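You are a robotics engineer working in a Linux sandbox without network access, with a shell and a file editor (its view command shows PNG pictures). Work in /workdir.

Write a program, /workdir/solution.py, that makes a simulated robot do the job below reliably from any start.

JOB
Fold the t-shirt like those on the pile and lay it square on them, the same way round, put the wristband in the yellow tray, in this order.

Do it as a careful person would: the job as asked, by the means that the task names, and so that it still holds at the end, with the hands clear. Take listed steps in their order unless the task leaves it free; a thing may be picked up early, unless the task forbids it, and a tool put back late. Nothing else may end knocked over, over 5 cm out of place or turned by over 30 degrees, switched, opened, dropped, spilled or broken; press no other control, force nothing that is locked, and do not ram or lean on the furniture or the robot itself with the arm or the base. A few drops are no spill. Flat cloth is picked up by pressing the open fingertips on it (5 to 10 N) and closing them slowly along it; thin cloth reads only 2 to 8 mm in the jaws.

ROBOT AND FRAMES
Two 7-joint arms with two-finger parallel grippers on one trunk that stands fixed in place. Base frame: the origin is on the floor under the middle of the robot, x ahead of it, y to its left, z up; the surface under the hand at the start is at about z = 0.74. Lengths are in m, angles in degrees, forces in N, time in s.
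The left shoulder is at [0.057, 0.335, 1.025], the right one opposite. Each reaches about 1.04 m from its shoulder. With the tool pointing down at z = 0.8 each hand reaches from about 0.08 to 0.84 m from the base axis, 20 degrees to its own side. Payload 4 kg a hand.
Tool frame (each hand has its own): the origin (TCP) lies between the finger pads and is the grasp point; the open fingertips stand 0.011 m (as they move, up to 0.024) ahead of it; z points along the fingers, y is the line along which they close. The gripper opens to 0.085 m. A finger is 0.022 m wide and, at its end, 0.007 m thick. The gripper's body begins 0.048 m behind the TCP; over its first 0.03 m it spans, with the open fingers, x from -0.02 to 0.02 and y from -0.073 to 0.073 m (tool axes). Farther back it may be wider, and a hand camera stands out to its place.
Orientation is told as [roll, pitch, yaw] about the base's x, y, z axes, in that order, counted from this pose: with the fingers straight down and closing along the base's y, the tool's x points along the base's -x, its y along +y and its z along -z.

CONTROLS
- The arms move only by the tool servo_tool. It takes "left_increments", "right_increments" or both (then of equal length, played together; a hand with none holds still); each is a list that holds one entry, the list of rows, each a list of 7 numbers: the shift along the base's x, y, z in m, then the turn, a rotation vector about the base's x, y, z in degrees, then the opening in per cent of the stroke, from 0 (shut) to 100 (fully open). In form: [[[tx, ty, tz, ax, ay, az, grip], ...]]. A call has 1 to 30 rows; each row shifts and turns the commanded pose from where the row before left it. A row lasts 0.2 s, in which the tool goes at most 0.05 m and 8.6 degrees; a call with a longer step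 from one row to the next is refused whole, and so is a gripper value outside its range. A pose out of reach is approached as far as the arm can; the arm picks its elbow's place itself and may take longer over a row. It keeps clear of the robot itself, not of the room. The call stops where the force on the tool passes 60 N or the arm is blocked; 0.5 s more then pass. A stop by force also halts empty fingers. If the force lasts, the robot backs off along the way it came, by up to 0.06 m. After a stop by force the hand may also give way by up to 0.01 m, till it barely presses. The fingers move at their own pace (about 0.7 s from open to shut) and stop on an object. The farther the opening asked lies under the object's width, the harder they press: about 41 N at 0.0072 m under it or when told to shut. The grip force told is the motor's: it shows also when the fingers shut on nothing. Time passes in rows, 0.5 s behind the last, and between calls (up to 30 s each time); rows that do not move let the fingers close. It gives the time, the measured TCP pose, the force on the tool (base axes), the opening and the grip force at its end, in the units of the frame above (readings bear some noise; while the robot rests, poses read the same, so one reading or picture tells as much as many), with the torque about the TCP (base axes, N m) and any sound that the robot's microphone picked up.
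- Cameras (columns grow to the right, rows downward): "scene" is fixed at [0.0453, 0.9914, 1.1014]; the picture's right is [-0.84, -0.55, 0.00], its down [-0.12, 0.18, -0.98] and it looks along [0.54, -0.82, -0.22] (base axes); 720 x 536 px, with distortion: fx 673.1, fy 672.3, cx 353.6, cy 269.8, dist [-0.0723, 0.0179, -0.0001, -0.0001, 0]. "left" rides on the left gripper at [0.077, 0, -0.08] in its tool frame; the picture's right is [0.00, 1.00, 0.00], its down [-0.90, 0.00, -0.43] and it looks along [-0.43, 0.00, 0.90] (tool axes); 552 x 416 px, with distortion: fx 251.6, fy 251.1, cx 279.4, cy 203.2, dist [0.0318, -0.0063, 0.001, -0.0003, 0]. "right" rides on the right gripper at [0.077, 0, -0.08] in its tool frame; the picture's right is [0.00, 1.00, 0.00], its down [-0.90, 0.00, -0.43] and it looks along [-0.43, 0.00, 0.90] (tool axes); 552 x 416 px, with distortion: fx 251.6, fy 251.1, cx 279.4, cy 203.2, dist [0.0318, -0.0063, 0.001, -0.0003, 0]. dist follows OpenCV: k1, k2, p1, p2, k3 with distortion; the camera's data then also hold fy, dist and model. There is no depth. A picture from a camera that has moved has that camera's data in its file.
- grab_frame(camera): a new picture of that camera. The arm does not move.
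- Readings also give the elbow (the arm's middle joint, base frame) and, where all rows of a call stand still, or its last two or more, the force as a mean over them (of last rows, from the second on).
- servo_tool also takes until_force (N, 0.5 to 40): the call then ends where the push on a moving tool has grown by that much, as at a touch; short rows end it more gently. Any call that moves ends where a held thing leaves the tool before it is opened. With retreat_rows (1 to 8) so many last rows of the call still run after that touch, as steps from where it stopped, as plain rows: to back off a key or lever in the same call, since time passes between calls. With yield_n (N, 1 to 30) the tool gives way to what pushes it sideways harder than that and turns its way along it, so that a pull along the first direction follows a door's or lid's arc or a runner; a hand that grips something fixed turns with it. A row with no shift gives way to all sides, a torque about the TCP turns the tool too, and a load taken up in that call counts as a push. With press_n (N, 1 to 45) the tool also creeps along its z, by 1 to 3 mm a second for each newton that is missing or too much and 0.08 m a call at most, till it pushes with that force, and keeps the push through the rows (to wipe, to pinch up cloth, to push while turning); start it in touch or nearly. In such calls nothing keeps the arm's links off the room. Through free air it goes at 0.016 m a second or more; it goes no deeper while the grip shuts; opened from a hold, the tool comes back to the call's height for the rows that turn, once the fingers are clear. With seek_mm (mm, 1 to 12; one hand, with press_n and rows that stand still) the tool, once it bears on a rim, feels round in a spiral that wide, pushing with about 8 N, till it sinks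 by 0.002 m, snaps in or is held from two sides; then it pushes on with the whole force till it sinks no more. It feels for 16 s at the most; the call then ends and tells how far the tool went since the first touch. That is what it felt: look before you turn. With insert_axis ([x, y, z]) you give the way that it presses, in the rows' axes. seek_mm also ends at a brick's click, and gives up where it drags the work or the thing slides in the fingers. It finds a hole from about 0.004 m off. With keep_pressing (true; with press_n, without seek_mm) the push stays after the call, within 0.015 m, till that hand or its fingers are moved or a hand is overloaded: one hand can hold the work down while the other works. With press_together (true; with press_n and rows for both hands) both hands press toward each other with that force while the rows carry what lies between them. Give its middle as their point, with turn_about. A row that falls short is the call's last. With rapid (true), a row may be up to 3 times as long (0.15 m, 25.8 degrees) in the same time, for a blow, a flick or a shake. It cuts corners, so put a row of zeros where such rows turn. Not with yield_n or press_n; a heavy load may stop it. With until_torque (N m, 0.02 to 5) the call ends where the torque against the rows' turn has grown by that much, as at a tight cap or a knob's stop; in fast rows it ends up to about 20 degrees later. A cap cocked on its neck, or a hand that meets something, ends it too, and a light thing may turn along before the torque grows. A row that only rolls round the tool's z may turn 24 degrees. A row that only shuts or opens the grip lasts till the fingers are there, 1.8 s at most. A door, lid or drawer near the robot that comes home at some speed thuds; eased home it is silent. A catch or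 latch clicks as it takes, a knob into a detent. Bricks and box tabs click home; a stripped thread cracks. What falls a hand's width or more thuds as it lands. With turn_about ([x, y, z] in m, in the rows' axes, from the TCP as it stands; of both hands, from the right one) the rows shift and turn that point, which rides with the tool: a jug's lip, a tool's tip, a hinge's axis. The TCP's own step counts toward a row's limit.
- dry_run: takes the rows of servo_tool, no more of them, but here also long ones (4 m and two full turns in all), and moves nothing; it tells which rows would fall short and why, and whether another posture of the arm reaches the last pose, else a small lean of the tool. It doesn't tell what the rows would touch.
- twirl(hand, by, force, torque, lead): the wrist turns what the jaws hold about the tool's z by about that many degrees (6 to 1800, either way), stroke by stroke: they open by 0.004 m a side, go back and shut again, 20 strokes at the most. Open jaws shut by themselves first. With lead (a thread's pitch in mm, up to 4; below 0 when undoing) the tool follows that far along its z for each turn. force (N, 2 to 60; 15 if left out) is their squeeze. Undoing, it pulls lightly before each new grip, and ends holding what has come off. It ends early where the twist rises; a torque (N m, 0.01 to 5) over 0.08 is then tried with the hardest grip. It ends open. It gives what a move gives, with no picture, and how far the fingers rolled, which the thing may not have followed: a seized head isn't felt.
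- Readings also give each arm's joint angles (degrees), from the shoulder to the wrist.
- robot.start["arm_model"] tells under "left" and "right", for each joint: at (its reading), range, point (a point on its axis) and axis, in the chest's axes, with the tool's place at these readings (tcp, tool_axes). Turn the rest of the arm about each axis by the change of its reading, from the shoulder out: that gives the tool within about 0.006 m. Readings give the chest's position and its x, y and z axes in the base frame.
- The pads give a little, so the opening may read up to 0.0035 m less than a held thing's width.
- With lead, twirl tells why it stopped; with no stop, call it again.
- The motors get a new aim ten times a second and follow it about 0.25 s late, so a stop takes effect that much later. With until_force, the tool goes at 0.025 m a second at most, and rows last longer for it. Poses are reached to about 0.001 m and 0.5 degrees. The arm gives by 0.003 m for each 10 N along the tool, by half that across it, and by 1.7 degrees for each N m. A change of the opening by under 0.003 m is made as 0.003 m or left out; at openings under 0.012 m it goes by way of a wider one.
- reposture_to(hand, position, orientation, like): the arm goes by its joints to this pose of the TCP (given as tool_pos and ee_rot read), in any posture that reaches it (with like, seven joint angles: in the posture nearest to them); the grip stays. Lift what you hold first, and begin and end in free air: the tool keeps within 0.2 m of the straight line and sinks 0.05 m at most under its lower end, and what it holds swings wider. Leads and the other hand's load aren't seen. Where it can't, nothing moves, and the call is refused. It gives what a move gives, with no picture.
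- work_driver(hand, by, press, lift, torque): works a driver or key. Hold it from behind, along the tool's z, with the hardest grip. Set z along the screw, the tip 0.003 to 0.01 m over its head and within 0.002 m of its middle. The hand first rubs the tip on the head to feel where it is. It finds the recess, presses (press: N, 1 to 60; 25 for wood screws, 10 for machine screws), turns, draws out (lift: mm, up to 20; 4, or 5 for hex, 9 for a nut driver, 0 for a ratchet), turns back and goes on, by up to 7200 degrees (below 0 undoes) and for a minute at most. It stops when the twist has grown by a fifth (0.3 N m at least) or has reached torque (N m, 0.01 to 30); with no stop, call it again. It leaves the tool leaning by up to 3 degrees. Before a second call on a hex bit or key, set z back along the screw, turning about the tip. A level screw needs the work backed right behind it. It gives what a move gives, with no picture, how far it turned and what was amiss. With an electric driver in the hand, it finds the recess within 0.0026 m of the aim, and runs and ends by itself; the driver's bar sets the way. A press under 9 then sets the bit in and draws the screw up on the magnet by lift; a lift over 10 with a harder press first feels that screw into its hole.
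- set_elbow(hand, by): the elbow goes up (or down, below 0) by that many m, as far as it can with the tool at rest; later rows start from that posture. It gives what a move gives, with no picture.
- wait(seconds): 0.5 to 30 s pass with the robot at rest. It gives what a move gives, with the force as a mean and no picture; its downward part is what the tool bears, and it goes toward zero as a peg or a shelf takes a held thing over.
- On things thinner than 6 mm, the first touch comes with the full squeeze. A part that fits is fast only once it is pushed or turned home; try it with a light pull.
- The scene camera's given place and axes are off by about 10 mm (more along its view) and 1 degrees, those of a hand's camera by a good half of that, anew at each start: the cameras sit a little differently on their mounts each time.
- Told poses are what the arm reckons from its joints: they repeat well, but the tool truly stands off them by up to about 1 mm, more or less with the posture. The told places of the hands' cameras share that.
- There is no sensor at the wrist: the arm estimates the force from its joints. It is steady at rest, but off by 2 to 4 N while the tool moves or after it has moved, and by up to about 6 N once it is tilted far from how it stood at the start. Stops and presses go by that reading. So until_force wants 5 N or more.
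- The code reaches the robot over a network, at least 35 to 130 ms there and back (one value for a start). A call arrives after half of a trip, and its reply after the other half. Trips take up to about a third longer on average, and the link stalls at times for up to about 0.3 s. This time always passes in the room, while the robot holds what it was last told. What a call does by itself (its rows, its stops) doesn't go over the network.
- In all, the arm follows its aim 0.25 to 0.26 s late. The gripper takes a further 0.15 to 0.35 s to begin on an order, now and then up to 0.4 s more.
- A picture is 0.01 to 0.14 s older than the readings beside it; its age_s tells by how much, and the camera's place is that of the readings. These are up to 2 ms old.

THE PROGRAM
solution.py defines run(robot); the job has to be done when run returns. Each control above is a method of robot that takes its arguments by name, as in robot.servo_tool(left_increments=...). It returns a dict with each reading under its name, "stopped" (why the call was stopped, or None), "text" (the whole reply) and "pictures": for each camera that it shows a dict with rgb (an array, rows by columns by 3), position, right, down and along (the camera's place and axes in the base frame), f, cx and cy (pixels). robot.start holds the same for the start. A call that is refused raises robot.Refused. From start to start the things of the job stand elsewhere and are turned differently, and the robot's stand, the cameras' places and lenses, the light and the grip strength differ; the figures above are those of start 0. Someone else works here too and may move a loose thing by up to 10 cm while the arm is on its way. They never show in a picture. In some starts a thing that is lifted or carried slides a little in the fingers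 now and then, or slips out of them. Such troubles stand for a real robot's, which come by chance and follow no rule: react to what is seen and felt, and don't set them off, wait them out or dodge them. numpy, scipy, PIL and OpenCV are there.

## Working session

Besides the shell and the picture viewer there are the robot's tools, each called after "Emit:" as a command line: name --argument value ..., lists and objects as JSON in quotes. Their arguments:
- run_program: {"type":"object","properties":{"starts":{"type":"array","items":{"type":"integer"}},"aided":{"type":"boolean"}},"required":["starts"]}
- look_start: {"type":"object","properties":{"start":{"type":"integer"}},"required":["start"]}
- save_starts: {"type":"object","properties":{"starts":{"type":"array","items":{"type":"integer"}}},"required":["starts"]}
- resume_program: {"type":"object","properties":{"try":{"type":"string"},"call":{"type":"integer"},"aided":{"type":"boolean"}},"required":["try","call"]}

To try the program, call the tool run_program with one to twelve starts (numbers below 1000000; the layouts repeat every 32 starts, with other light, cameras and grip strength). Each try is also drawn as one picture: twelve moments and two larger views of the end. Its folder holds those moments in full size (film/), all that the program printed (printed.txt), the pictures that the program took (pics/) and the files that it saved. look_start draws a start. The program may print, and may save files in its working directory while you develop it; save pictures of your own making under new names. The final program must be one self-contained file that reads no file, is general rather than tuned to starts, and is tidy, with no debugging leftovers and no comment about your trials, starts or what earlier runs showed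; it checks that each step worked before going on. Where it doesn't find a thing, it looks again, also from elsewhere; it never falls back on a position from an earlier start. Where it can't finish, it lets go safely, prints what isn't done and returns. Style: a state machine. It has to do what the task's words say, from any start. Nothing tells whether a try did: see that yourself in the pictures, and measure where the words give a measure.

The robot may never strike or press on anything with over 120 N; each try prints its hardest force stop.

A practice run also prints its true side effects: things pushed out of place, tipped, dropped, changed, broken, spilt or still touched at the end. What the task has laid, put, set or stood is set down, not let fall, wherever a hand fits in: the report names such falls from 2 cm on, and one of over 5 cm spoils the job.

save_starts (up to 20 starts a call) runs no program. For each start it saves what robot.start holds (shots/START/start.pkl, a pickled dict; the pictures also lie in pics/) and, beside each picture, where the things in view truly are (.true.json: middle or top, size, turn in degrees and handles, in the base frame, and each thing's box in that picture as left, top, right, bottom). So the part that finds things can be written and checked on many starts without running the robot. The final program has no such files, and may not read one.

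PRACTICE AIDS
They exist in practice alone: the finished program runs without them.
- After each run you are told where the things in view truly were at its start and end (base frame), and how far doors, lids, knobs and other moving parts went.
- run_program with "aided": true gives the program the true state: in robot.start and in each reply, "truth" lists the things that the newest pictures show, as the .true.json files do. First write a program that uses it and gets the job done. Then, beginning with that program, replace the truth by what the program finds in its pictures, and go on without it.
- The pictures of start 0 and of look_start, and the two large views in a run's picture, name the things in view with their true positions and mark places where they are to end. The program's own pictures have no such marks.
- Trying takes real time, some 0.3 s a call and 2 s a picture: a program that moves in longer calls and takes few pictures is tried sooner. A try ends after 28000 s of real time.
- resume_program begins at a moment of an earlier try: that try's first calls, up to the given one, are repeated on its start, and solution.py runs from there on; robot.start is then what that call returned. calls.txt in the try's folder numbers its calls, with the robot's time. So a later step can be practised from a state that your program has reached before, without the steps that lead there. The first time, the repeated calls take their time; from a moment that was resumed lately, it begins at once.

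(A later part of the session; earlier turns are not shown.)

```bash
cd /workdir && cat src/e_job.py
```

```text
# ---------------------------------------------------------------------------------------------- the job

ONE_LAYER = 0.0022      # least opening of fingers that hold a pinch of one layer of cloth
TWO_LAYERS = 0.0044
WAIST = 0.003           # by how much the strip's middle comes out narrower than its fold lines are aimed
COLLAR_LEAD = 0.032     # by how much the collar half is longer than the hem half, which it has to cover
INSET = {"left": 0.078, "right": 0.074}     # held so far from its edges, the strip hangs with its sides folded
STRETCH = 0.032         # by how much the hands move apart to keep the strip taut
CLEARANCE = 0.045       # how high the hanging strip's end is carried over the pile
FLARE = 0.013           # a shoulder that stands out farther than this over the pile is patted in
NEAT = 0.025            # by how much the folded shirt may differ from the pile
RELAY = np.array([0.56, 0.0])               # where the wristband is passed from one hand to the other


class State(enum.Enum):
    SURVEY = "survey"
    DRAW_IN = "draw_in"
    TURN_OVER = "turn_over"
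    INSPECT = "inspect"
    TUCK_SIDE = "tuck_side"
    STACK = "stack"
    CHECK_PILE = "check_pile"
    PAT_IN = "pat_in"
    FIND_BAND = "find_band"
    TAKE_BAND = "take_band"
    RELAY_BAND = "relay_band"
    PUT_BAND = "put_band"
    CHECK_TRAY = "check_tray"
    DONE = "done"


# For each state: how many setbacks it may meet, and the state that follows one.
PLAN = {State.SURVEY: (3, State.SURVEY),
        State.DRAW_IN: (2, State.SURVEY),
        State.TURN_OVER: (2, State.INSPECT),
        State.INSPECT: (3, State.INSPECT),
        State.TUCK_SIDE: (2, State.INSPECT),
        State.STACK: (2, State.INSPECT),
        State.CHECK_PILE: (2, State.CHECK_PILE),
        State.PAT_IN: (2, State.CHECK_PILE),
        State.FIND_BAND: (2, State.FIND_BAND),
        State.TAKE_BAND: (6, State.FIND_BAND),
        State.RELAY_BAND: (5, State.FIND_BAND),
        State.PUT_BAND: (5, State.FIND_BAND),
        State.CHECK_TRAY: (3, State.FIND_BAND)}
MOST_STEPS = 60


class Job:
    """The state machine: each state is a method that does one step and returns the next state."""

    def __init__(self, robot):
        self.robot = robot
        self.arms = Arms(robot)
        self.mounts = {hand: np.zeros(6) for hand in HANDS}
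        self.setbacks = collections.Counter()
        self.undone = {"shirt": "the shirt is not folded and laid on the pile",
                       "wristband": "the wristband is not in the yellow tray"}
        self.flat = self.shirt = self.pile = self.tray = self.band = None
        self.shirt_y = self.half_width = self.pile_top = None
        self.draws = self.pats = 0
        self.lifted = False
        self.flares = {}
        self.holder = self.lean = self.offset = self.grip_height = None

    def work(self):
        state = State.SURVEY
        for _ in range(MOST_STEPS):
            state = self.step(state)
            if state is State.DONE:
                break
        with contextlib.suppress(Setback, self.robot.Refused):
            self.arms.release()
            self.arms.regroup(left=ELBOW_UP, right=ELBOW_UP)
        print("Not done: %s." % "; ".join(self.undone.values()) if self.undone else "The job is done.")

    def step(self, state):
        try:
            return getattr(self, state.value)()
        except (Setback, self.robot.Refused, ValueError) as trouble:
            print("Setback in %s: %s" % (state.name, trouble))
        with contextlib.suppress(Setback, self.robot.Refused):
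            self.arms.release()
        self.setbacks[state] += 1
        allowed, fallback = PLAN[state]
        return fallback if self.setbacks[state] <= allowed else State.DONE

    # ------------------------------------------------------------------ looking

    def view(self, hand):
        return View(hand, self.robot.grab_frame(camera=hand)["pictures"][hand], self.arms.opening(hand) < 0.01)

    def views_from(self, state, **places):
        """Pictures with the fingertips at (x, y, z, azimuth, tilt); each setback of the state shifts those places."""
        shift = ((0, 0, 0), (-0.02, 0.05, 0.03), (0.02, -0.05, 0.02), (-0.04, 0, 0.05))[self.setbacks[state] % 4]
        self.arms.rise(0.88)
        self.arms.move({hand: Goal(np.add(place[:3], shift), aim(*place[3:]), 0.0) for hand, place in places.items()})
        return [self.view(hand) for hand in places]

    def look_at_pile(self, state, middle):
        x, y = middle
        views = [self.views_from(state, right=(x - 0.072, y + aside, 1.235, 0, 10))[0] for aside in (0.13, 0)]
        return Pile(views[::-1], self.mounts, middle)

    def lies_as_seen(self, mask, points):
        """Whether the cloth round these points, under the hands, still lies where the mask has it."""
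        top = TopView([self.view(hand) for hand in HANDS], self.mounts)
        near = np.min([np.linalg.norm(top.xy - point[:2], axis=2) for point in points], axis=0) < 0.08
        cloth = top.maps["blue"] > BLUE_LEVEL
        bare = ~cloth & (top.maps["light"] > BARE_LEVEL)
        added = cloth & ~ndimage.binary_dilation(mask, iterations=8)
        missing = bare & ndimage.binary_erosion(mask, iterations=8)
        changed = (added | missing) & near & top.seen & ~self.pile.covers(top.xy, 0.02)
        return changed.sum() * CELL ** 2 < 0.001

    def survey(self):
        """Looks over the table, sets the cameras right and measures the spread shirt and the pile."""
        self.arms.regroup(left=ELBOW_UP, right=ELBOW_UP)
        views = self.views_from(State.SURVEY, left=(0.5, 0.5, 1.15, 90, 10), right=(0.5, -0.45, 1.15, -90, 10))
        for x, tilt in ((0.66, 20), (0.34, 10)):
            views += self.views_from(State.SURVEY, left=(x, 0.3, 1.17, 0, tilt), right=(x, -0.15, 1.17, 0, tilt))
        top = TopView(views, self.mounts)
        if len(top.cloths()) < 2:
            raise Setback("the shirt and the pile are not both in view")
        self.mounts = calibrate(views, top.xy[top.cloths()[0]])
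        top = TopView(views, self.mounts)
        shirt, pile = top.cloths()[:2]
        self.pile = self.look_at_pile(State.SURVEY, top.xy[pile].mean(0))
        self.flat = FlatShirt(top, shirt, 2 * self.pile.length - 0.01)
        self.shirt_y = self.flat.frame.origin[1]
        self.half_width = (self.pile.width + WAIST) / 2
        top = TopView(views, self.mounts, TABLE + 0.015)
        band = band_in(top)
        self.band = band and band.middle
        self.tray = tray_in(top) or self.search(tray_in, "yellow tray", None)
        return State.DRAW_IN if self.overhang() > 0.028 and self.draws < 2 else State.TURN_OVER

    def overhang(self):
        """How far the spread shirt's right hem corner hangs over the table's edge, along which the pile lies."""
        return self.pile.frame.origin[0] - self.flat.frame.at(0, -self.flat.width / 2)[0]

    def inspect(self):
        """Looks at the shirt on the table, checks the last fold and goes on by how far the shirt has come."""
        self.arms.regroup(left=ELBOW_UP, right=ELBOW_UP)
        edge, y = self.pile.frame.origin[0], self.shirt_y
        views = []
        for x, tilt in ((edge + 0.12, 10), (edge + 0.38, 20)):
            views += self.views_from(State.INSPECT, left=(x, y + 0.14, 1.17, 0, tilt),
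                                     right=(x, y - 0.14, 1.17, 0, tilt))
        top = TopView(views, self.mounts)
        beside_pile = top.cloths(~self.pile.covers(top.xy, 0.012))
        masks = [mask for mask in beside_pile if abs(top.xy[mask][:, 1].mean() - y) < 0.25]
        if not masks:
            if self.lifted:
                return State.CHECK_PILE
            raise Setback("the shirt is not in view")
        if emblem_in(top, masks[0]) is None:
            return State.SURVEY
        self.shirt = shirt = TurnedShirt(top, masks[0], self.flat)
        folds = [-shirt.right, shirt.left] if shirt.narrow else [-shirt.right]
        misfit = max(abs(fold @ [1, u] - self.half_width) for fold in folds for u in (0.08, 0.62))
        if abs(shirt.hem) > 0.06 or misfit > 0.06:
            raise Setback("the shirt does not lie flat and straight")
        return State.STACK if shirt.narrow else State.TUCK_SIDE

    # ------------------------------------------------------------------ handling cloth

    def reach_for(self, mask, pinches):
        """Brings the open fingers close over the cloth, after making sure that it still lies where it was seen."""
        self.arms.move({hand: pinch.above(0.1, shut=True) for hand, pinch in pinches.items()})
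        if not self.lies_as_seen(mask, [pinch.point for pinch in pinches.values()]):
            raise Setback("the shirt has been moved")
        self.arms.move(*({hand: pinch.above(height) for hand, pinch in pinches.items()} for height in (0.06, 0.016)))

    def take_cloth(self, mask, thickness, rows, **pinches):
        """Pinches the cloth with both hands; one that gets too little spreads it out again and presses harder."""
        arms = self.arms
        self.reach_for(mask, pinches)

        def stages(parts):
            return [{hand: pinch.stage(asked, reached) for hand, pinch in pinches.items()}
                    for asked, reached in zip([*parts[1:], parts[-1]], parts)]

        parts = np.linspace(0, 1, rows + 1)
        for attempt in range(3):
            if attempt:
                arms.move(*stages(parts[::-1]))
                for pinch in pinches.values():
                    pinch.point = pinch.point - 0.001 * UP
            arms.move({"rows": 2, **{hand: pinch.stage(0, 0) for hand, pinch in pinches.items()}}, *stages(parts))
            pinches = {hand: pinch for hand, pinch in pinches.items() if arms.opening(hand) < thickness}
            if not pinches:
                break
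        if min(arms.opening(hand) for hand in HANDS) < ONE_LAYER:
            raise Setback("the cloth stays on the table")
        self.carry({hand: Goal(arms.tip(hand) + 0.03 * UP) for hand in HANDS})

    def carry(self, *waypoints, ramp=1, per_call=13):
        """Moves the held cloth; a move that falls short is taken up again toward its end."""
        try:
            self.arms.move(*waypoints, stride=0.04, ramp=ramp, per_call=per_call)
        except OutOfReach:
            self.arms.move(waypoints[-1], stride=0.04, per_call=13, slack=0.04)
        if min(self.arms.opening(hand) for hand in HANDS) < 0.001:
            raise Setback("the cloth has slipped from the fingers")

    def let_go(self, away, tilt=0.0, apart=0.03):
        """Opens the fingers and draws them off the cloth: along it, tilting them that way, and then up and apart."""
        arms, about = self.arms, np.cross(away, UP)
        rise = {"left": np.array([0, apart, 0.06]), "right": np.array([0, 0, 0.06])}
        arms.move({hand: Goal(opening=0.03) for hand in HANDS},
                  {hand: Goal(arms.tip(hand) + away, turned(arms.axes(hand), about, tilt)) for hand in HANDS},
                  {hand: Goal(arms.tip(hand) + 1.25 * away + rise[hand]) for hand in HANDS})

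    # ------------------------------------------------------------------ folding

    def draw_in(self):
        """Slides the shirt wholly onto the table, with the fingertips pressed on its shoulders."""
        arms, frame = self.arms, self.flat.frame
        shift = (self.overhang() - 0.015) * frame.along
        spots = {hand: frame.at(self.flat.length - 0.075, v) for hand, v in zip(HANDS, (0.15, -0.15))}
        presses = {hand: Pinch(spot, upright(hand, spot + shift, frame.heading, 15), 0.03, 0.001)
                   for hand, spot in spots.items()}
        arms.regroup(left=ELBOW_UP, right=ELBOW_UP)
        self.reach_for(self.flat.mask, presses)
        self.draws += 1
        arms.move({"rows": 2, **{hand: press.stage(0, 0) for hand, press in presses.items()}},
                  {"rows": 6, **{hand: Goal(press.stage(0, 0).tip + shift) for hand, press in presses.items()}})
        arms.move({hand: Goal(arms.tip(hand) + 0.04 * UP) for hand in HANDS})
        return State.SURVEY

    def free_place(self, far_hold):
        """A frame for the turned shirt that is clear of the pile and the tray, with its far hold within reach."""
        taken = max(self.pile.outline[:, 1].max(), self.tray.middle[1] + self.tray.size[1] / 2)
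        least = taken + 0.025 + self.half_width
        for y in np.append(np.arange(-0.03, least, -0.005), least):
            frame = Frame((self.pile.frame.origin[0] - 0.012, y), 0.0)
            if np.linalg.norm(frame.at(*far_hold) - SHOULDER["right"]) < REACH - 0.025:
                break
        return frame

    def turn_over(self):
        """Carries the right side over by its hem corner and its sleeve's upper edge, which keeps the shoulder taut."""
        flat, half, gap = self.flat, self.half_width, 0.044
        near_v, far_v = flat.width / 2 + 0.002 - gap, flat.cuff - 0.094
        near_u = max(0.016, self.pile.frame.origin[0] + 0.01 - flat.frame.at(0, -near_v)[0])
        far_u = flat.sleeve_edge @ [1, far_v] - 0.016
        twist = math.degrees(math.atan(-flat.sleeve_edge[1]))
        place = self.free_place((far_u, far_v))
        near_slide = flat.frame.across * gap / 2
        far_slide = turned(near_slide, UP, -twist)
        corner, sleeve = flat.frame.at(near_u, -near_v) - near_slide, flat.frame.at(far_u, -far_v) - far_slide
        self.arms.regroup(left=ELBOW_UP, right=ELBOW_OUT)
        self.take_cloth(flat.mask, ONE_LAYER, 5,
                        left=Pinch(corner, aim(flat.frame.heading, -20), gap, 0.0012, near_slide),
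                        right=Pinch(sleeve, upright("right", sleeve, flat.frame.heading - twist), gap, 0.0012,
                                    far_slide))

        def both(near, far, roll, azimuth):
            """Goals with the holds at (v, height) in the turned shirt's frame."""
            near_axes = turned(aim(0, -10), place.along, -roll)
            return {"left": Goal(place.at(near_u, near[0], TABLE + near[1]), near_axes),
                    "right": Goal(place.at(far_u, far[0], TABLE + far[1]), aim(azimuth, 9))}

        near_z, far_z = near_v + half + 0.03, far_v + half - 0.052
        near_end, far_end = near_v + 0.018, far_v - 0.008
        self.shirt_y = place.at(0, 0.08)[1]
        self.carry(both((-half - 0.047, near_z), (-half - 0.155, far_z), 20, 0))
        self.carry(both((0.05 - half, near_z), (0.06 - half, far_z), 20, 0),
                   both((near_end - 0.01, 0.04), (near_end - 0.01, 0.09), 0, twist),
                   both((near_end, 0.016), (far_end, 0.016), 0, twist))
        self.let_go(0.012 * place.across)
        return State.INSPECT

    def tuck_side(self):
        """Lifts the left fold line till the side hangs free, and draws that side flat under the shirt."""
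        frame, half, gap = self.shirt.frame, self.half_width, 0.052
        near_u = max(self.shirt.hem + 0.03, self.pile.frame.origin[0] + 0.02 - frame.at(0, half)[0])
        far_u = self.flat.length - 0.075
        spots = {"left": frame.at(near_u, half), "right": frame.at(far_u, half)}
        axes = {hand: upright(hand, spot, frame.heading) for hand, spot in spots.items()}
        slide, held, stretch = -frame.across * gap / 2, half - gap / 2, 0.014
        self.arms.regroup(left=ELBOW_UP, right=ELBOW_OUT)
        self.take_cloth(self.shirt.mask, ONE_LAYER, 6,
                        **{hand: Pinch(spots[hand], axes[hand], gap, 0.0012, slide) for hand in HANDS})

        def both(v, height, *rolls):
            """Goals with the fold line taut at (v, height) in the shirt's frame."""
            return {hand: Goal(frame.at(u, v, TABLE + height), turned(axes[hand], frame.along, -roll))
                    for hand, u, roll in zip(HANDS, (near_u - stretch, far_u + stretch), rolls)}

        self.shirt_y = frame.at(self.flat.length / 2, 0)[1]
        self.carry(both(0.02 - half, half + held + 0.003, 15, 0))
        self.carry(both(-0.045, 0.11, 22, 5), both(0.02, 0.045, 22, 5), both(held + 0.015, 0.016, 30, 10))
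        self.let_go(0.02 * frame.across)
        return State.INSPECT

    def touch_pile(self):
        """The height of the pile from a light touch, which is surer than that from the pictures."""
        arms, spot = self.arms, np.append(self.pile.middle, self.pile.top)
        arms.move({"right": Goal(spot + 0.035 * UP, upright("right", spot, 0))})
        arms.feel("right", spot - 0.025 * UP, 5, stride=0.003)
        if abs(arms.tip("right")[2] - spot[2]) > 0.024:
            raise Setback("the pile is not felt where it is seen")
        return arms.tip("right")[2]

    def landing(self, side, height):
        """How far back over the pile the left hand reaches, and how far it has to lean there."""
        pile = self.pile
        for back in pile.length + np.arange(0.02, -0.03, -0.003):
            tip = pile.frame.at(back, side, height)
            if np.linalg.norm(tip - SHOULDER["left"]) < REACH:
                break
        fingers = within_reach("left", tip, aim(pile.frame.heading - 90))[:, 2]
        return back, math.degrees(math.atan2(-fingers[1], -fingers[2]))

    def stack(self):
        """Lifts the strip across its middle, by both layers of each side, and lays it on the pile, ends first."""
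        arms, frame, gap = self.arms, self.shirt.frame, 0.065
        self.pile = pile = self.look_at_pile(State.STACK, self.pile.middle)
        self.pile_top = top = self.touch_pile()
        u = (self.flat.length - COLLAR_LEAD) / 2
        hang = self.flat.length - u - gap / 2
        left, right = self.shirt.left @ [1, u], self.shirt.right @ [1, u]
        middle = (left + right) / 2
        back, lean = self.landing(left - INSET["left"] - middle + STRETCH / 2, top + hang + CLEARANCE)
        leans = {"left": np.clip(lean - 20, 20, 33), "right": 0}
        # A hand that leans much farther over the pile than at its pinch draws its side in, so it holds farther out.
        relief = 0.0004 * max(lean - leans["left"] - 28, 0)
        holds = {"left": left - INSET["left"] + relief, "right": right + INSET["right"]}
        sides = {hand: holds[hand] - middle + way * STRETCH / 2 for hand, way in zip(HANDS, (1, -1))}
        axes = {hand: aim(frame.heading - 90, leans[hand]) for hand in HANDS}
        arms.regroup(left=ELBOW_UP, right=ELBOW_UP)
        self.take_cloth(self.shirt.mask, TWO_LAYERS, 7,
                        **{hand: Pinch(frame.at(u, holds[hand]), axes[hand], gap, 0.0007) for hand in HANDS})

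        def over_pile(along, height):
            """Goals with the held ridge so far along the pile and so high over it, however the hands must lean."""
            goals = {}
            for hand in HANDS:
                tip = pile.frame.at(along, sides[hand], top + height)
                leant = within_reach(hand, tip, aim(pile.frame.heading - 90, leans[hand]))
                goals[hand] = Goal(tip + 0.016 * (leant[:, 2] - axes[hand][:, 2]), leant)
            return goals

        self.lifted = True
        aloft = {hand: Goal(frame.at(u, middle + sides[hand], top + hang + CLEARANCE)) for hand in HANDS}
        for goals in (aloft, over_pile(back, hang + CLEARANCE)):
            self.carry(goals, ramp=5, per_call=20)
        slope = [over_pile(*point) for point in np.linspace((back - 0.005, hang + 0.003), (gap / 2 + 0.035, 0.038), 4)]
        self.carry({"rows": 8, **slope[0]})
        self.carry(slope[1])
        self.carry(*slope[2:], over_pile(gap / 2 + 0.004, 0.019))
        # Taut cloth would stay hooked on the open fingertips: the hands ease it, and part only when well above it.
        self.carry({"rows": 2, **{hand: Goal(arms.tip(hand) - way * STRETCH / 4 * pile.frame.across)
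                                  for hand, way in zip(HANDS, (1, -1))}})
        self.let_go(0.004 * UP - 0.04 * pile.frame.along, tilt=16, apart=0.0)
        arms.move({"left": Goal(arms.tip("left") + [0.08, 0.15, 0.08]),
                   "right": Goal(arms.tip("right") + [0.08, 0, 0.06])})
        return State.CHECK_PILE

    def check_pile(self):
        """Makes sure that the pile has grown by a shirt, and measures how square that one lies."""
        self.arms.regroup(left=ELBOW_UP, right=ELBOW_UP)
        stacked = self.look_at_pile(State.CHECK_PILE, self.pile.middle)
        if stacked.top < self.pile.top + 0.008:
            raise Setback("the pile has not grown")
        flares = {side: self.pile.flare(stacked.outline, side) for side in (1, -1)}
        self.flares = {side: flare for side, flare in flares.items() if FLARE < flare < 0.06}
        if self.flares and self.pats < 2:
            return State.PAT_IN
        misfit = self.pile.misfit(stacked.outline)
        if misfit > NEAT:
            self.undone["shirt"] = "the folded shirt lies %.0f mm off the edges of the pile" % (1000 * misfit)
        else:
            del self.undone["shirt"]
        return State.FIND_BAND

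    def pat_in(self):
        """Pushes flared shoulders in from the side, a little too far, as the cloth springs back."""
        arms, pile = self.arms, self.pile
        self.pats += 1
        for side, flare in self.flares.items():
            outside, inside = side * (pile.width / 2 + np.array([flare + 0.025, -0.004 * self.pats]))
            stations = [[pile.frame.at(pile.length - back, v, self.pile_top + 0.004) for v in (outside, inside)]
                        for back in (0.06, 0.13)]
            start = stations[0][0]
            arms.move({"right": Goal(start + 0.1 * UP, aim(pile.frame.heading - 90), 0.035)},
                      {"right": Goal(start + 0.035 * UP)})
            arms.move({"right": Goal(start)}, stride=0.005, until_force=10)
            for start, end in stations:
                arms.move({"rows": 2, "right": Goal(start)}, {"rows": 6, "right": Goal(end)},
                          {"right": Goal()}, {"rows": 3, "right": Goal(start)})
            arms.rise(0.88)
        return State.CHECK_PILE

    # ------------------------------------------------------------------ the wristband

    def small_things(self, hand):
        """A top view at the height of the wristband and the tray, from where the hand is."""
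        return TopView([self.view(hand)], self.mounts, TABLE + 0.012)

    def search(self, finder, name, last_seen):
        """Looks for a thing where it was last seen, then all over the table."""
        spots = [] if last_seen is None else [last_seen]
        spots += [(x, y) for y in (0.55, 0.15, -0.2, -0.55) for x in (0.7, 0.4)]
        for x, y in spots:
            hand = "left" if y > 0 else "right"
            azimuth = azimuth_of(hand, (x, y))
            self.arms.regroup(left=ELBOW_UP, right=ELBOW_UP)
            self.arms.move({hand: Goal(np.array([x, y, 1.05]) - 0.1 * aim(azimuth)[:, 0], aim(azimuth, 15))})
            found = finder(self.small_things(hand))
            if found is not None:
                return found
        raise Setback("the %s is nowhere to be seen" % name)

    def in_tray(self, band):
        return self.tray.nearest_side(band)[0] > BAND - 0.003

    def find_band(self):
        self.tray = self.search(tray_in, "yellow tray", self.tray.middle)
        self.band = self.search(band_in, "wristband", self.band).middle
        return State.CHECK_TRAY if self.in_tray(self.band) else State.TAKE_BAND

    def hover_over_band(self, hand, axes, distance):
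        """Holds the open fingers over the wristband, and follows it if it is no longer where it was."""
        for _ in range(4):
            self.arms.move({hand: Goal(np.append(self.band, TABLE) - distance * axes[:, 2], axes, STROKE)})
            band = band_in(self.small_things(hand))
            if band is None:
                break
            shift, self.band = np.linalg.norm(band.middle - self.band), band.middle
            if shift < 0.01:
                return band
        raise Setback("the wristband is not under the hand")

    def take_band(self):
        """Takes the wristband by its wall, one finger inside it; if it leans on the tray, by its raised side."""
        arms = self.arms
        hand = self.holder = "left" if self.band[1] > RELAY[1] + 0.13 else "right"
        end = RELAY if hand == "left" else self.tray.middle
        self.lean = 5 + max(lean_for(hand, np.append(spot, TABLE)) for spot in (self.band, end))
        axes = aim(azimuth_of(hand, self.band), self.lean)
        arms.regroup(**{other: ELBOW_UP for other in HANDS if other != hand})
        for distance in (0.15, 0.08):
            band = self.hover_over_band(hand, axes, distance)
        inside, outward = self.tray.nearest_side(self.band)
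        height = 0.004 + 0.011 * abs(axes[2, 0])
        toward = axes[:, 1] * (-1) ** self.setbacks[State.TAKE_BAND]
        if abs(inside) < BAND - 0.003:
            height, toward = RIM + 0.003, math.copysign(1, inside) * outward
            axes = aim(math.degrees(math.atan2(toward[1], toward[0])) % 180 - 90)
        elif band.size[0] < 0.84 * band.size[1]:
            self.topple(hand, band, axes)
            return State.FIND_BAND
        self.offset = np.array([0, math.copysign(BAND, toward @ axes[:, 1]), 0])
        wall = np.append(self.band, TABLE + height) + axes @ self.offset
        arms.move({hand: Goal(wall + 0.06 * UP, axes, 0.038)}, {"rows": 2, hand: Goal(wall + 0.025 * UP)})
        arms.feel(hand, wall, 8)
        if arms.tip(hand)[2] > wall[2] + 0.007:
            raise Setback("a finger has landed on something")
        arms.move({"rows": 5, hand: Goal(opening=0.0)}, {"rows": 2, hand: Goal()})
        self.grip_height = min(arms.tip(hand)[2] - TABLE, 0.012)
        azimuth = math.degrees(math.atan2(axes[1, 0], axes[0, 0]))
        self.carry_band(np.append(self.band, TABLE + height + 0.01), azimuth=azimuth)
        return State.RELAY_BAND if hand == "left" else State.PUT_BAND

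    def topple(self, hand, band, axes):
        """Lays the wristband flat again when it stands on its edge."""
        way = band.frame.along * math.copysign(1, band.frame.local(RELAY)[0])
        top = np.append(band.middle, TABLE + 1.6 * BAND)
        self.arms.move({hand: Goal(top - 0.04 * way + 0.05 * UP, axes, 0.0)}, {"rows": 3, hand: Goal(top - 0.04 * way)})
        self.arms.feel(hand, top + 0.02 * way, 8)

    def carry_band(self, *bottoms, azimuth=None):
        """Takes the middle of the held wristband's underside through these points."""
        arms, hand = self.arms, self.holder
        for bottom in bottoms:
            axes = aim(azimuth_of(hand, bottom) if azimuth is None else azimuth, self.lean)
            try:
                arms.move({hand: Goal(bottom + axes @ self.offset + self.grip_height * UP, axes)}, stride=0.03)
            finally:
                self.band = (arms.tip(hand) - arms.axes(hand) @ self.offset)[:2]
            if not arms.holds(hand):
                raise Setback("the wristband is not in the fingers")

    def set_band_down(self, floor):
        arms, hand = self.arms, self.holder
        arms.feel(hand, np.append(arms.tip(hand)[:2], floor + self.grip_height - 0.0015), 6)
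        arms.move({"rows": 3, hand: Goal(opening=0.03)}, {"rows": 2, hand: Goal()},
                  {hand: Goal(arms.tip(hand) + 0.14 * UP)})

    def relay_band(self):
        """Sets the wristband down where the right hand, which reaches the tray, can take it."""
        self.carry_band(np.append(RELAY, TABLE + 0.015))
        self.set_band_down(TABLE)
        return State.TAKE_BAND

    def put_band(self):
        """Carries the wristband low past the pile, makes sure of the tray under it and sets it down there."""
        over = TABLE + RIM + 0.012
        ways = [self.band]
        clear = max(self.tray.middle[1] + 0.15, self.pile.outline[:, 1].max() + 0.08)
        if self.band[1] > clear:
            ways.append((self.tray.middle[0], clear))
        self.carry_band(*(np.append(way, over) for way in ways))
        middle = self.tray.middle
        for _ in range(5):
            self.carry_band(np.append(middle, over), azimuth=np.clip(self.tray.frame.heading, -40, 40))
            tray = tray_in(self.small_things(self.holder), in_part=True)
            if tray is None:
                break
            shift, middle = np.linalg.norm(tray.middle - middle), tray.middle
            if shift < 0.015:
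                self.tray = tray
                self.set_band_down(TABLE + 0.004)
                return State.CHECK_TRAY
        raise Setback("the tray is not under the hand")

    def check_tray(self):
        self.arms.rise(0.88)
        azimuth = azimuth_of("right", self.tray.middle)
        lookout = np.append(self.tray.middle, 0.95) - 0.08 * aim(azimuth)[:, 0]
        self.arms.move({"right": Goal(lookout, aim(azimuth, 15), 0.0)})
        top = self.small_things("right")
        tray, band = tray_in(top), band_in(top)
        self.tray = tray or self.tray
        if tray is None or band is None or not self.in_tray(band.middle):
            raise Setback("the wristband does not show in the tray")
        del self.undone["wristband"]
        return State.DONE


def run(robot):
    Job(robot).work()
```

```bash
cd /workdir && cat src/a_head.py src/d_arms.py; cat dev/mk_res.py; cat dev/build.sh
```

```text
"""Fold the t-shirt like those on the pile, lay it on them, then put the wristband in the yellow tray.

The shirt lies face down with its collar away from the robot. It is folded in three two-handed moves:
  1. its right side is carried right over, which turns it face up with one side folded under;
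  2. it is lifted along the other fold line, so that the free side hangs, and laid down on that side;
  3. the strip is lifted across its middle and laid on the pile, collar end first.
Each move is aimed from a fresh top view made by the hand cameras, and checked in the next one.
A shoulder that then stands out over the pile is patted in.
The states, and where each one leads after a setback, are listed in State and PLAN.
"""
import collections
import contextlib
import enum
import math

import cv2
import numpy as np
from scipy import ndimage
from scipy.optimize import least_squares
from scipy.spatial import cKDTree
from scipy.spatial.transform import Rotation

UP = np.array([0.0, 0.0, 1.0])
TABLE = 0.74            # height of the table top
CLOTH = 0.742           # height of flat cloth
BAND = 0.026            # radius of the wristband
RIM = 0.024             # height of the tray

HANDS = ("left", "right")
SHOULDER = {"left": np.array([0.057, 0.335, 1.025]), "right": np.array([0.057, -0.335, 1.025])}
TIP = 0.0245            # from the TCP to the ends of the shut fingers
WRIST = TIP + 0.309     # from the ends of the shut fingers to the wrist centre
SPAN = (0.285, 0.721)   # how near to its shoulder and how far from it a wrist can be
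REACH = 1.02            # how far from its shoulder a hand is sent
STROKE = 0.085          # the widest opening of a gripper
GIVE = 0.03             # how far an arm that bears a load may stay off its aim


class Setback(Exception):
    """A step did not work out."""


class OutOfReach(Setback):
    """A move fell short although nothing was in its way."""


def unit(vector):
    vector = np.asarray(vector, float)
    return vector / np.linalg.norm(vector)


class Frame:
    """A frame on the table: u runs along its heading, v to the left of that."""

    def __init__(self, origin, yaw):
        self.origin = np.array(origin[:2], float)
        self.yaw = yaw
        self.heading = math.degrees(yaw)
        self.along = np.array([math.cos(yaw), math.sin(yaw), 0.0])
        self.across = np.cross(UP, self.along)

    def at(self, u, v, z=TABLE):
        return np.append(self.origin, z) + u * self.along + v * self.across

    def local(self, points):
        return (np.asarray(points)[..., :2] - self.origin) @ np.column_stack([self.along, self.across])[:2]

    def moved(self, u, v, turn=0.0):
        return Frame(self.at(u, v), self.yaw + turn)


# ---------------------------------------------------------------------------------------------- arms

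REST = {"left": np.array([0.5, 0.25, 1.1]), "right": np.array([0.5, -0.25, 1.1])}
ELBOW_UP = (-3, 20, -20, 69, 7, 92, -16)        # joint angles at rest
ELBOW_OUT = (-28, 37, -80, 68, 37, 102, -41)    # the right arm at rest, leaving room for the left one under it


def aim(azimuth, tilt=0.0):
    """Tool axes with the camera on the side of the azimuth and the fingers leaning that way (degrees)."""
    return Rotation.from_euler("ZY", [azimuth, -tilt], degrees=True).as_matrix() @ np.diag([1.0, -1.0, -1.0])


def turned(axes, about, degrees):
    return Rotation.from_rotvec(unit(about) * degrees, degrees=True).as_matrix() @ axes


def shortfall(opening):
    """By how much the fingertips stand back, at this opening, from where they are when shut."""
    return 0.0571 - math.sqrt(0.0571 ** 2 - (opening / 2 - 0.0046) ** 2)


def within_reach(hand, tip, axes):
    """The axes leant by the least that leaves the wrist neither too near to the shoulder nor too far from it."""
    distance = np.linalg.norm(tip - SHOULDER[hand])
    outward = (tip - SHOULDER[hand]) / distance
    angle = math.acos(np.clip(outward @ axes[:, 2], -1, 1))
    least, most = (math.acos(np.clip((distance ** 2 + WRIST ** 2 - span ** 2) / (2 * distance * WRIST), -1, 1))
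                   for span in SPAN)
    change = np.clip(angle, least, most) - angle
    return turned(axes, np.cross(outward, axes[:, 2]), math.degrees(change)) if change else axes


def upright(hand, tip, azimuth, wanted=0):
    """Tool axes at this azimuth, with the tilt nearest to the wanted one that the arm reaches and has room for."""
    inward = 1 if hand == "right" else -1
    for tilt in sorted(range(-40, 66), key=lambda value: abs(value - wanted)):
        wrist = tip - WRIST * aim(azimuth, tilt)[:, 2]
        crowds_other_arm = inward * wrist[1] > 0.15 and wrist[0] < 0.45
        if 0.29 <= np.linalg.norm(wrist - SHOULDER[hand]) <= 0.705 and not crowds_other_arm:
            return aim(azimuth, tilt)
    return aim(azimuth, 55)


def azimuth_of(hand, point):
    """The direction from the hand's shoulder to a point."""
    return math.degrees(math.atan2(point[1] - SHOULDER[hand][1], point[0] - SHOULDER[hand][0]))


def lean_for(hand, tip):
    """How far the fingers have to lean away from the shoulder to reach a point."""
    return math.degrees(math.asin(upright(hand, tip, azimuth_of(hand, tip))[2, 0]))


class Goal:
    """Where a hand's fingertips go, how it is turned and how far it opens; what is left out stays as it is."""

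    def __init__(self, tip=None, axes=None, opening=None):
        self.tip = None if tip is None else np.array(tip, float)
        self.axes = axes
        self.opening = opening

    def after(self, before):
        return Goal(*(old if new is None else new for new, old in zip(vars(self).values(), vars(before).values())))


class Arms:
    """Moves the fingertips along straight lines between goals."""

    def __init__(self, robot):
        self.robot = robot
        self.reading = dict(robot.start)
        self.now = {hand: self.measured(hand) for hand in HANDS}

    def measured(self, hand):
        axes = Rotation.from_euler("xyz", self.reading[hand + "_ee_rot"], degrees=True).as_matrix()
        axes = axes @ np.diag([-1.0, 1.0, -1.0])
        return Goal(self.reading[hand + "_tool_pos"] + TIP * axes[:, 2], axes, self.opening(hand))

    def opening(self, hand):
        return self.reading[hand + "_opening"]

    def load(self, hand):
        return np.linalg.norm(self.reading[hand + "_force"])

    def tip(self, hand):
        return self.now[hand].tip.copy()

    def axes(self, hand):
        return self.now[hand].axes

    def holds(self, hand):
        return self.opening(hand) > self.now[hand].opening + 0.001 and self.reading[hand + "_finger_force"] > 1.5

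    def take_stock(self, hands):
        """Goes on from where the hands truly are."""
        for hand in hands:
            here = self.measured(hand)
            self.now[hand] = Goal(here.tip, here.axes, self.now[hand].opening)

    @staticmethod
    def row(before, after):
        shift = (after.tip - TIP * after.axes[:, 2]) - (before.tip - TIP * before.axes[:, 2])
        turn = Rotation.from_matrix(after.axes @ before.axes.T).as_rotvec(degrees=True)
        return [float(value) for value in (*shift, *turn, np.clip(100 * after.opening / STROKE, 0, 100))]

    def steps(self, start, goals, stride, ramp):
        """The poses of both hands, row by row, up to the next goals; speed is gained and lost over `ramp` rows."""
        ends = {hand: goals[hand].after(start[hand]) for hand in HANDS if hand in goals}
        longest = max(np.linalg.norm(end.tip - start[hand].tip) for hand, end in ends.items())
        for count in range(max(goals.get("rows", 1), math.ceil(longest / stride - 1e-6)), 120):
            poses = [start]
            for part in np.cumsum(np.convolve(np.ones(count), np.ones(ramp))) / (count * ramp):
                pose = dict(start)
                for hand, end in ends.items():
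                    begin = start[hand]
                    tip = begin.tip + part * (end.tip - begin.tip)
                    turn = Rotation.from_matrix(end.axes @ begin.axes.T).as_rotvec()
                    axes = within_reach(hand, tip, Rotation.from_rotvec(part * turn).as_matrix() @ begin.axes)
                    pose[hand] = Goal(tip, axes, begin.opening + part * (end.opening - begin.opening))
                poses.append(pose)
            rows = np.array([self.row(a[hand], b[hand]) for a, b in zip(poses, poses[1:]) for hand in ends])
            if np.linalg.norm(rows[:, :3], axis=1).max() < 0.0495 and np.linalg.norm(rows[:, 3:6], axis=1).max() < 8.5:
                return poses[1:]
        raise Setback("a move cannot be planned")

    def move(self, *waypoints, stride=0.045, ramp=1, per_call=30, slack=0.012, **options):
        """Goes through waypoints, each a dict of a goal for each hand that moves and perhaps a least row count."""
        hands = [hand for hand in HANDS if any(hand in goals for goals in waypoints)]
        if not hands:
            return
        poses = [self.now]
        for goals in waypoints:
            poses += self.steps(poses[-1], goals, stride, ramp)
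        calls = math.ceil((len(poses) - 1) / per_call)
        for batch in np.array_split(np.arange(1, len(poses)), calls):
            rows = {hand + "_increments": [[self.row(poses[i - 1][hand], poses[i][hand]) for i in batch]]
                    for hand in hands}
            reply = self.robot.servo_tool(**rows, **options)
            self.reading.update(reply)
            self.now = dict(poses[batch[-1]])
            astray = max(np.linalg.norm(self.measured(hand).tip - self.tip(hand)) for hand in hands)
            fell_short = astray > (0.012 if "out of reach" in reply["text"] else GIVE)
            if reply["stopped"] or fell_short:
                self.take_stock(hands)
            if reply["stopped"]:
                lagging = "blocked" in reply["stopped"] and max(self.load(hand) for hand in hands) < 12
                raise (OutOfReach if lagging else Setback)("a move was stopped: " + reply["stopped"])
            if fell_short and astray > slack:
                raise OutOfReach("a move fell short")

    def feel(self, hand, tip, force, stride=0.005):
        """Goes slowly toward a point, but only until the hand touches something."""
        with contextlib.suppress(Setback):
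            self.move({hand: Goal(tip)}, stride=stride, until_force=force)

    def rise(self, height):
        """Lifts the hands that are lower; if they cannot go straight up, they also head for their resting places."""
        def way_up(part):
            return {hand: Goal(np.append((self.tip(hand) + part * (REST[hand] - self.tip(hand)))[:2], height))
                    for hand in HANDS if self.tip(hand)[2] < height - 0.02}

        try:
            self.move(way_up(0))
        except OutOfReach:
            self.move(way_up(0.3))

    def regroup(self, **postures):
        """Takes the hands to their resting places and the arms into known postures, which leave room for a move."""
        goals = {hand: Goal(REST[hand], aim(0), 0.0) for hand in postures}
        self.rise(0.9)
        joints = {hand: self.reading[hand + "_joint angles"] for hand in postures}
        if all(angles[5] > 0 and abs(angles[6]) < 110 for angles in joints.values()):
            with contextlib.suppress(OutOfReach):
                self.move(goals)
        for hand, posture in postures.items():
            if np.abs(np.subtract(self.reading[hand + "_joint angles"], posture)).max() > 15:
                self.reading.update(self.robot.reposture_to(hand=hand, position=(REST[hand] + TIP * UP).tolist(),
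                                                            orientation=[0, 0, 180], like=list(posture)))
                self.take_stock([hand])
        self.move(goals)

    def release(self):
        """Sets down gently whatever the hands hold, lets go of it and rises."""
        self.reading.update(self.robot.wait(seconds=0.5))
        self.take_stock(HANDS)
        holders = [hand for hand in HANDS if self.holds(hand)]
        if holders:
            with contextlib.suppress(Setback):
                self.move({hand: Goal(np.minimum(self.tip(hand), [np.inf, np.inf, 0.85])) for hand in holders},
                          per_call=13)
            for hand in holders:
                self.feel(hand, np.append(self.tip(hand)[:2], TABLE + 0.004), 6)
        shut = [hand for hand in HANDS if hand in holders or self.opening(hand) < 0.01 and self.tip(hand)[2] < 0.85]
        if shut:
            self.move({"rows": 3, **{hand: Goal(opening=self.opening(hand) + 0.025) for hand in shut}})
        self.rise(0.9)


class Pinch:
    """Open fingertips pressed on cloth on either side of a point; the hand slides so far while they shut."""

    def __init__(self, point, axes, gap, depth, slide=(0.0, 0.0, 0.0)):
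        self.point = point + UP * (0.008 * abs(axes[2, 0]) - depth)
        self.axes = axes
        self.gap = gap
        self.slide = np.array(slide)

    def above(self, height, shut=False):
        return Goal(self.point + height * UP, self.axes, 0.0 if shut else self.gap)

    def stage(self, asked, reached):
        """Asks the fingers to shut by a part of the gap, and keeps their pressure at the part they have reached."""
        tip = self.point + asked * self.slide + shortfall(self.gap * (1 - reached)) * self.axes[:, 2]
        return Goal(tip, opening=self.gap * (1 - asked))


"""mk_res.py exp.py run[:i] ...: solution.py = src + wrap + state of that clean run (i = index of the inspect pictures) + experiment"""
import sys,os,json,pickle,glob,base64,zlib
SRC=''.join(open('/workdir/src/'+f).read() for f in('a_head.py','b_sight.py','c_measure.py','d_arms.py','e_job.py'))
WR=open('/workdir/dev/wrap.py').read(); exec(SRC+WR)
LAY=pickle.load(open('/workdir/dev/layouts.pkl','rb'))
def load(f):
    p={k:np.array(v) if isinstance(v,list) and k!='dist' else v for k,v in json.load(open(f[:-4]+'.json')).items()}
    p['rgb']=cv2.imread(f)[...,::-1].copy(); return f.split('_')[-1][:-4],p
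CF='/workdir/dev/res.pkl'; CACHE=pickle.load(open(CF,'rb')) if os.path.exists(CF) else {}; ST={}
for arg in sys.argv[2:]:
    run_,*ii=arg.split(':'); n=int(run_.split('start')[1])
    if arg not in CACHE:
        pics=[load(f) for f in sorted(glob.glob('/workdir/runs/%s/pics/*.png'%run_)) if not os.path.basename(f).startswith('000')]; V=lambda i:View(*pics[i])
        views=[V(i) for i in range(6)]; M={h:np.zeros(6) for h in HANDS}; top=TopView(views,M); M=calibrate(views,top.xy[top.cloths()[0]]); top=TopView(views,M)
        sh,pl=top.cloths()[:2]; pile=Pile([V(7),V(6)],M,top.xy[pl].mean(0)); flat=FlatShirt(top,sh,2*pile.length-.01); t2=TopView(views,M,TABLE+.015)
        st=dict(mounts=M,pile=pile,flat=flat,tray=tray_in(t2),half_width=(pile.width+WAIST)/2,shirt_y=flat.frame.origin[1],band=np.array(LAY[n%32]['band']))
        if ii:
            i=int(ii[0]); top=TopView([V(k) for k in range(i,i+4)],M); st['shirt']=TurnedShirt(top,top.cloths(~pile.covers(top.xy,.012))[0],flat)
            if st['shirt'].narrow: st['pile']=Pile([V(i+5),V(i+4)],M,pile.middle); st['shirt_y']=st['shirt'].frame.at(.35,0)[1]
        CACHE[arg]={k:freeze(v) for k,v in st.items()}; pickle.dump(CACHE,open(CF,'wb'))
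    ST[n]=CACHE[arg]
open('/workdir/solution.py','w').write(SRC+WR+'\nimport base64,zlib\nST=pickle.loads(zlib.decompress(base64.b64decode(%r)))\n'%base64.b64encode(zlib.compress(pickle.dumps(ST)))+open('/workdir/dev/res_head.py').read()+open(sys.argv[1]).read())
#!/bin/bash
# build.sh [cfg.py]: with a cfg the dev wrapper is added
cd /workdir; rm -rf dev/tickets; mkdir dev/tickets
if [ -n "$1" ]; then cat src/[a-e]_*.py dev/wrap.py "$1" > solution.py; else cat src/*.py > solution.py; fi
python3 -m py_compile solution.py && rm -rf __pycache__
```

```bash
cd /workdir && cat /tmp/e.py; cat dev/res_head.py; cat dev/wrap.py; ls runs | tail -12; for d in runs/05*; do echo $d; cat $d/printed.txt | head -20; done
```

```text
def experiment(job,spy):
    spy.tag='x'
    for g in (5,0,8,0,10,0,12,0):
        spy.say('ask',g); r=spy.servo_tool(right_increments=[[[0,0,0,0,0,0,g]]])
        if r['right_finger_force']>12: break
def run(robot):
    spy=Spy(robot); job=DevJob(spy); vars(job).update({k:thaw(v) for k,v in ST[start_no()].items()}); pickle.dump(job.mounts,open('mounts.pkl','wb')); pickle.dump(ST[start_no()],open('st.pkl','wb'))
    np.set_printoptions(precision=4,suppress=True,linewidth=200)
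    try: experiment(job,spy)
    except Exception: spy.say(traceback.format_exc()); print(traceback.format_exc()[-300:])
    finally: spy.save()
def skip_once(obj,name,value=None):
    def f(*a,**k): delattr(obj,name); return value
    setattr(obj,name,f)
def at_pinch(job):
    """the hands already hover over the pinch"""
    skip_once(job.arms,'regroup')
    def reach(mask,pinches):
        del job.reach_for
        for h,p in pinches.items(): job.robot.say(h,'off by',p.above(.016).tip-job.arms.tip(h)); job.arms.now[h]=p.above(.016)
    job.reach_for=reach
def snap(spy,*cams):
    for c in cams or HANDS: spy.grab_frame(camera=c)


import os, pickle, time, traceback
def start_no(): return int(os.getcwd().split('start')[-1].split('_')[0])
def freeze(o):
    if type(o).__name__ in('Frame','FlatShirt','Pile','TurnedShirt','Footprint'): return ('__obj__',type(o).__name__,{k:freeze(v) for k,v in vars(o).items()})
    return o
def thaw(o):
    if isinstance(o,tuple) and len(o)==3 and isinstance(o[0],str) and o[0]=='__obj__':
        x=object.__new__(globals()[o[1]]); vars(x).update({k:thaw(v) for k,v in o[2].items()}); return x
    return o
class Spy:
    """logs calls"""
    def __init__(s,robot):
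        s.r=robot; s.Refused=robot.Refused; s.log=[]; s.f=open('trace.txt','w'); s.t0=time.time(); s.start=robot.start
        s.log.append(('start',s.start)); s.tag=''; s.calls=0
    def say(s,*a): print(*a,file=s.f,flush=True)
    def __getattr__(s,name):
        def call(**kw):
            r=dict(getattr(s.r,name)(**kw)); s.calls+=1
            if name=='servo_tool' and SNAP and s.tag=='stack' and all(0.001<r[h+'_opening']<0.015 for h in HANDS):
                r['snaps']={c:s.r.grab_frame(camera=c)['pictures'][c] for c in SNAP}; s.calls+=len(SNAP)
            r['calls']=s.calls
            s.log.append((s.tag,r))
            if name in('servo_tool','reposture_to'):
                n=len([v for k,v in kw.items() if 'incr' in k][0][0]) if name=='servo_tool' else -1
                s.say('#%d/%d %s n=%d t=%.1f wall=%.0f'%(len(s.log)-1,s.calls,s.tag,n,r.get('time_s',-1),time.time()-s.t0),r.get('stopped') or '',' | '.join(l for l in r['text'].split('\n') if ':' not in l[:34] and 'joints allow' not in l))
                for h in HANDS:
                    if h+'_increments' in kw or kw.get('hand')==h: s.say('    ',h[0],r[h+'_tool_pos'],'F',r[h+'_force'],'o',r[h+'_opening'],r[h+'_finger_force'],np.round(r.get(h+'_joint angles')).astype(int))
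            return r
        return call
    def save(s): pickle.dump(s.log,open('log.pkl','wb'))
class DevJob(Job):
    prev=None
    def look_at_pile(s,state,middle):
        p=Job.look_at_pile(s,state,middle)
        if state is State.CHECK_PILE: s.stacked=p
        return p
    def step(s,state):
        spy=s.robot; np.set_printoptions(precision=3,suppress=True,linewidth=200)
        spy.tag=tag={State.INSPECT:s.prev,State.CHECK_PILE:'stack'}.get(state) or state.value
        if state in(State.TURN_OVER,State.TUCK_SIDE): s.prev=state.value
        nxt=Job.step(s,state)
        spy.say('==',state.name,'->',nxt.name,'call',spy.calls,'stray %.4f'%getattr(s,'stray',0),'top %.4f'%(s.pile.top if s.pile else 0),'%.4f'%s.stacked.top if hasattr(s,'stacked') else '')
        def dump(tag): pickle.dump({k:freeze(v) for k,v in vars(s).items() if k not in('robot','arms','setbacks')},open('state_%s.pkl'%tag,'wb'))
        dump(tag); pickle.dump(s.mounts,open('mounts.pkl','wb'))
        scan={State.STACK:'scan_strip',State.TUCK_SIDE:'scan_turned'}.get(nxt) if state is State.INSPECT else 'scan_pile' if state is State.CHECK_PILE else None
        if scan in SCANS: spy.tag=scan; globals()[scan](s); dump(scan)
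        return State.DONE if nxt.value==STOP else nxt
def run(robot):
    spy=Spy(robot); V=dict(VARIANT(start_no())); spy.say(V)
    for k,v in V.items():
        assert k in globals(),k; globals()[k]=v
    try: DevJob(spy).work()
    except Exception: spy.say(traceback.format_exc()); print(traceback.format_exc()[-400:])
    finally: spy.save()
def scan(job,c,z,xs):
    for i,dx in enumerate(xs):
        for dy in (-0.11,-0.04,0.03,0.11)[::1-2*(i%2)]:
            job.arms.move({'right':Goal((c[0]+dx,c[1]+dy,z),aim(0,10),0.0)}); r=job.robot.grab_frame(camera='right')
def scan_pile(job): scan(job,job.pile.frame.at(.18,0),1.03,(-0.15,0.02))
def scan_strip(job):
    job.arms.move({'left':Goal((0.5,0.35,1.1))}); scan(job,job.shirt.frame.at(.35,0),1.0,(-0.27,-0.04,0.17))
    job.arms.regroup(left=ELBOW_UP,right=ELBOW_UP)
def scan_turned(job): scan_strip(job)
SNAP=(); SCANS=(); STOP=None
def VARIANT(n): return {}
048_start1069
048_start1071
048_start1076
048_start1077
048_start1085
048_start1086
048_start1087
049_start1061
050_start1061
051_start1061
052_start1071
053_start1071
runs/050_start1061
~~~~~~~~~^^
  File "solution.py", line 890, in turn_over
    self.carry(both((-half - 0.047, near_z), (-half - 0.155, far_z), 20, 0))
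    ~~~~~~~~~~^^^^^^^^^^^^^^^^^^^^^^^^^^^^^^^^^^^^^^^^^^^^^^^^^^^^^^^^^^^^^^
  File "solution.py", line 1257, in c
    raise Setback('stop')
<run_path>.Setback: stop

runs/051_start1061
runs/052_start1071
runs/053_start1071
```

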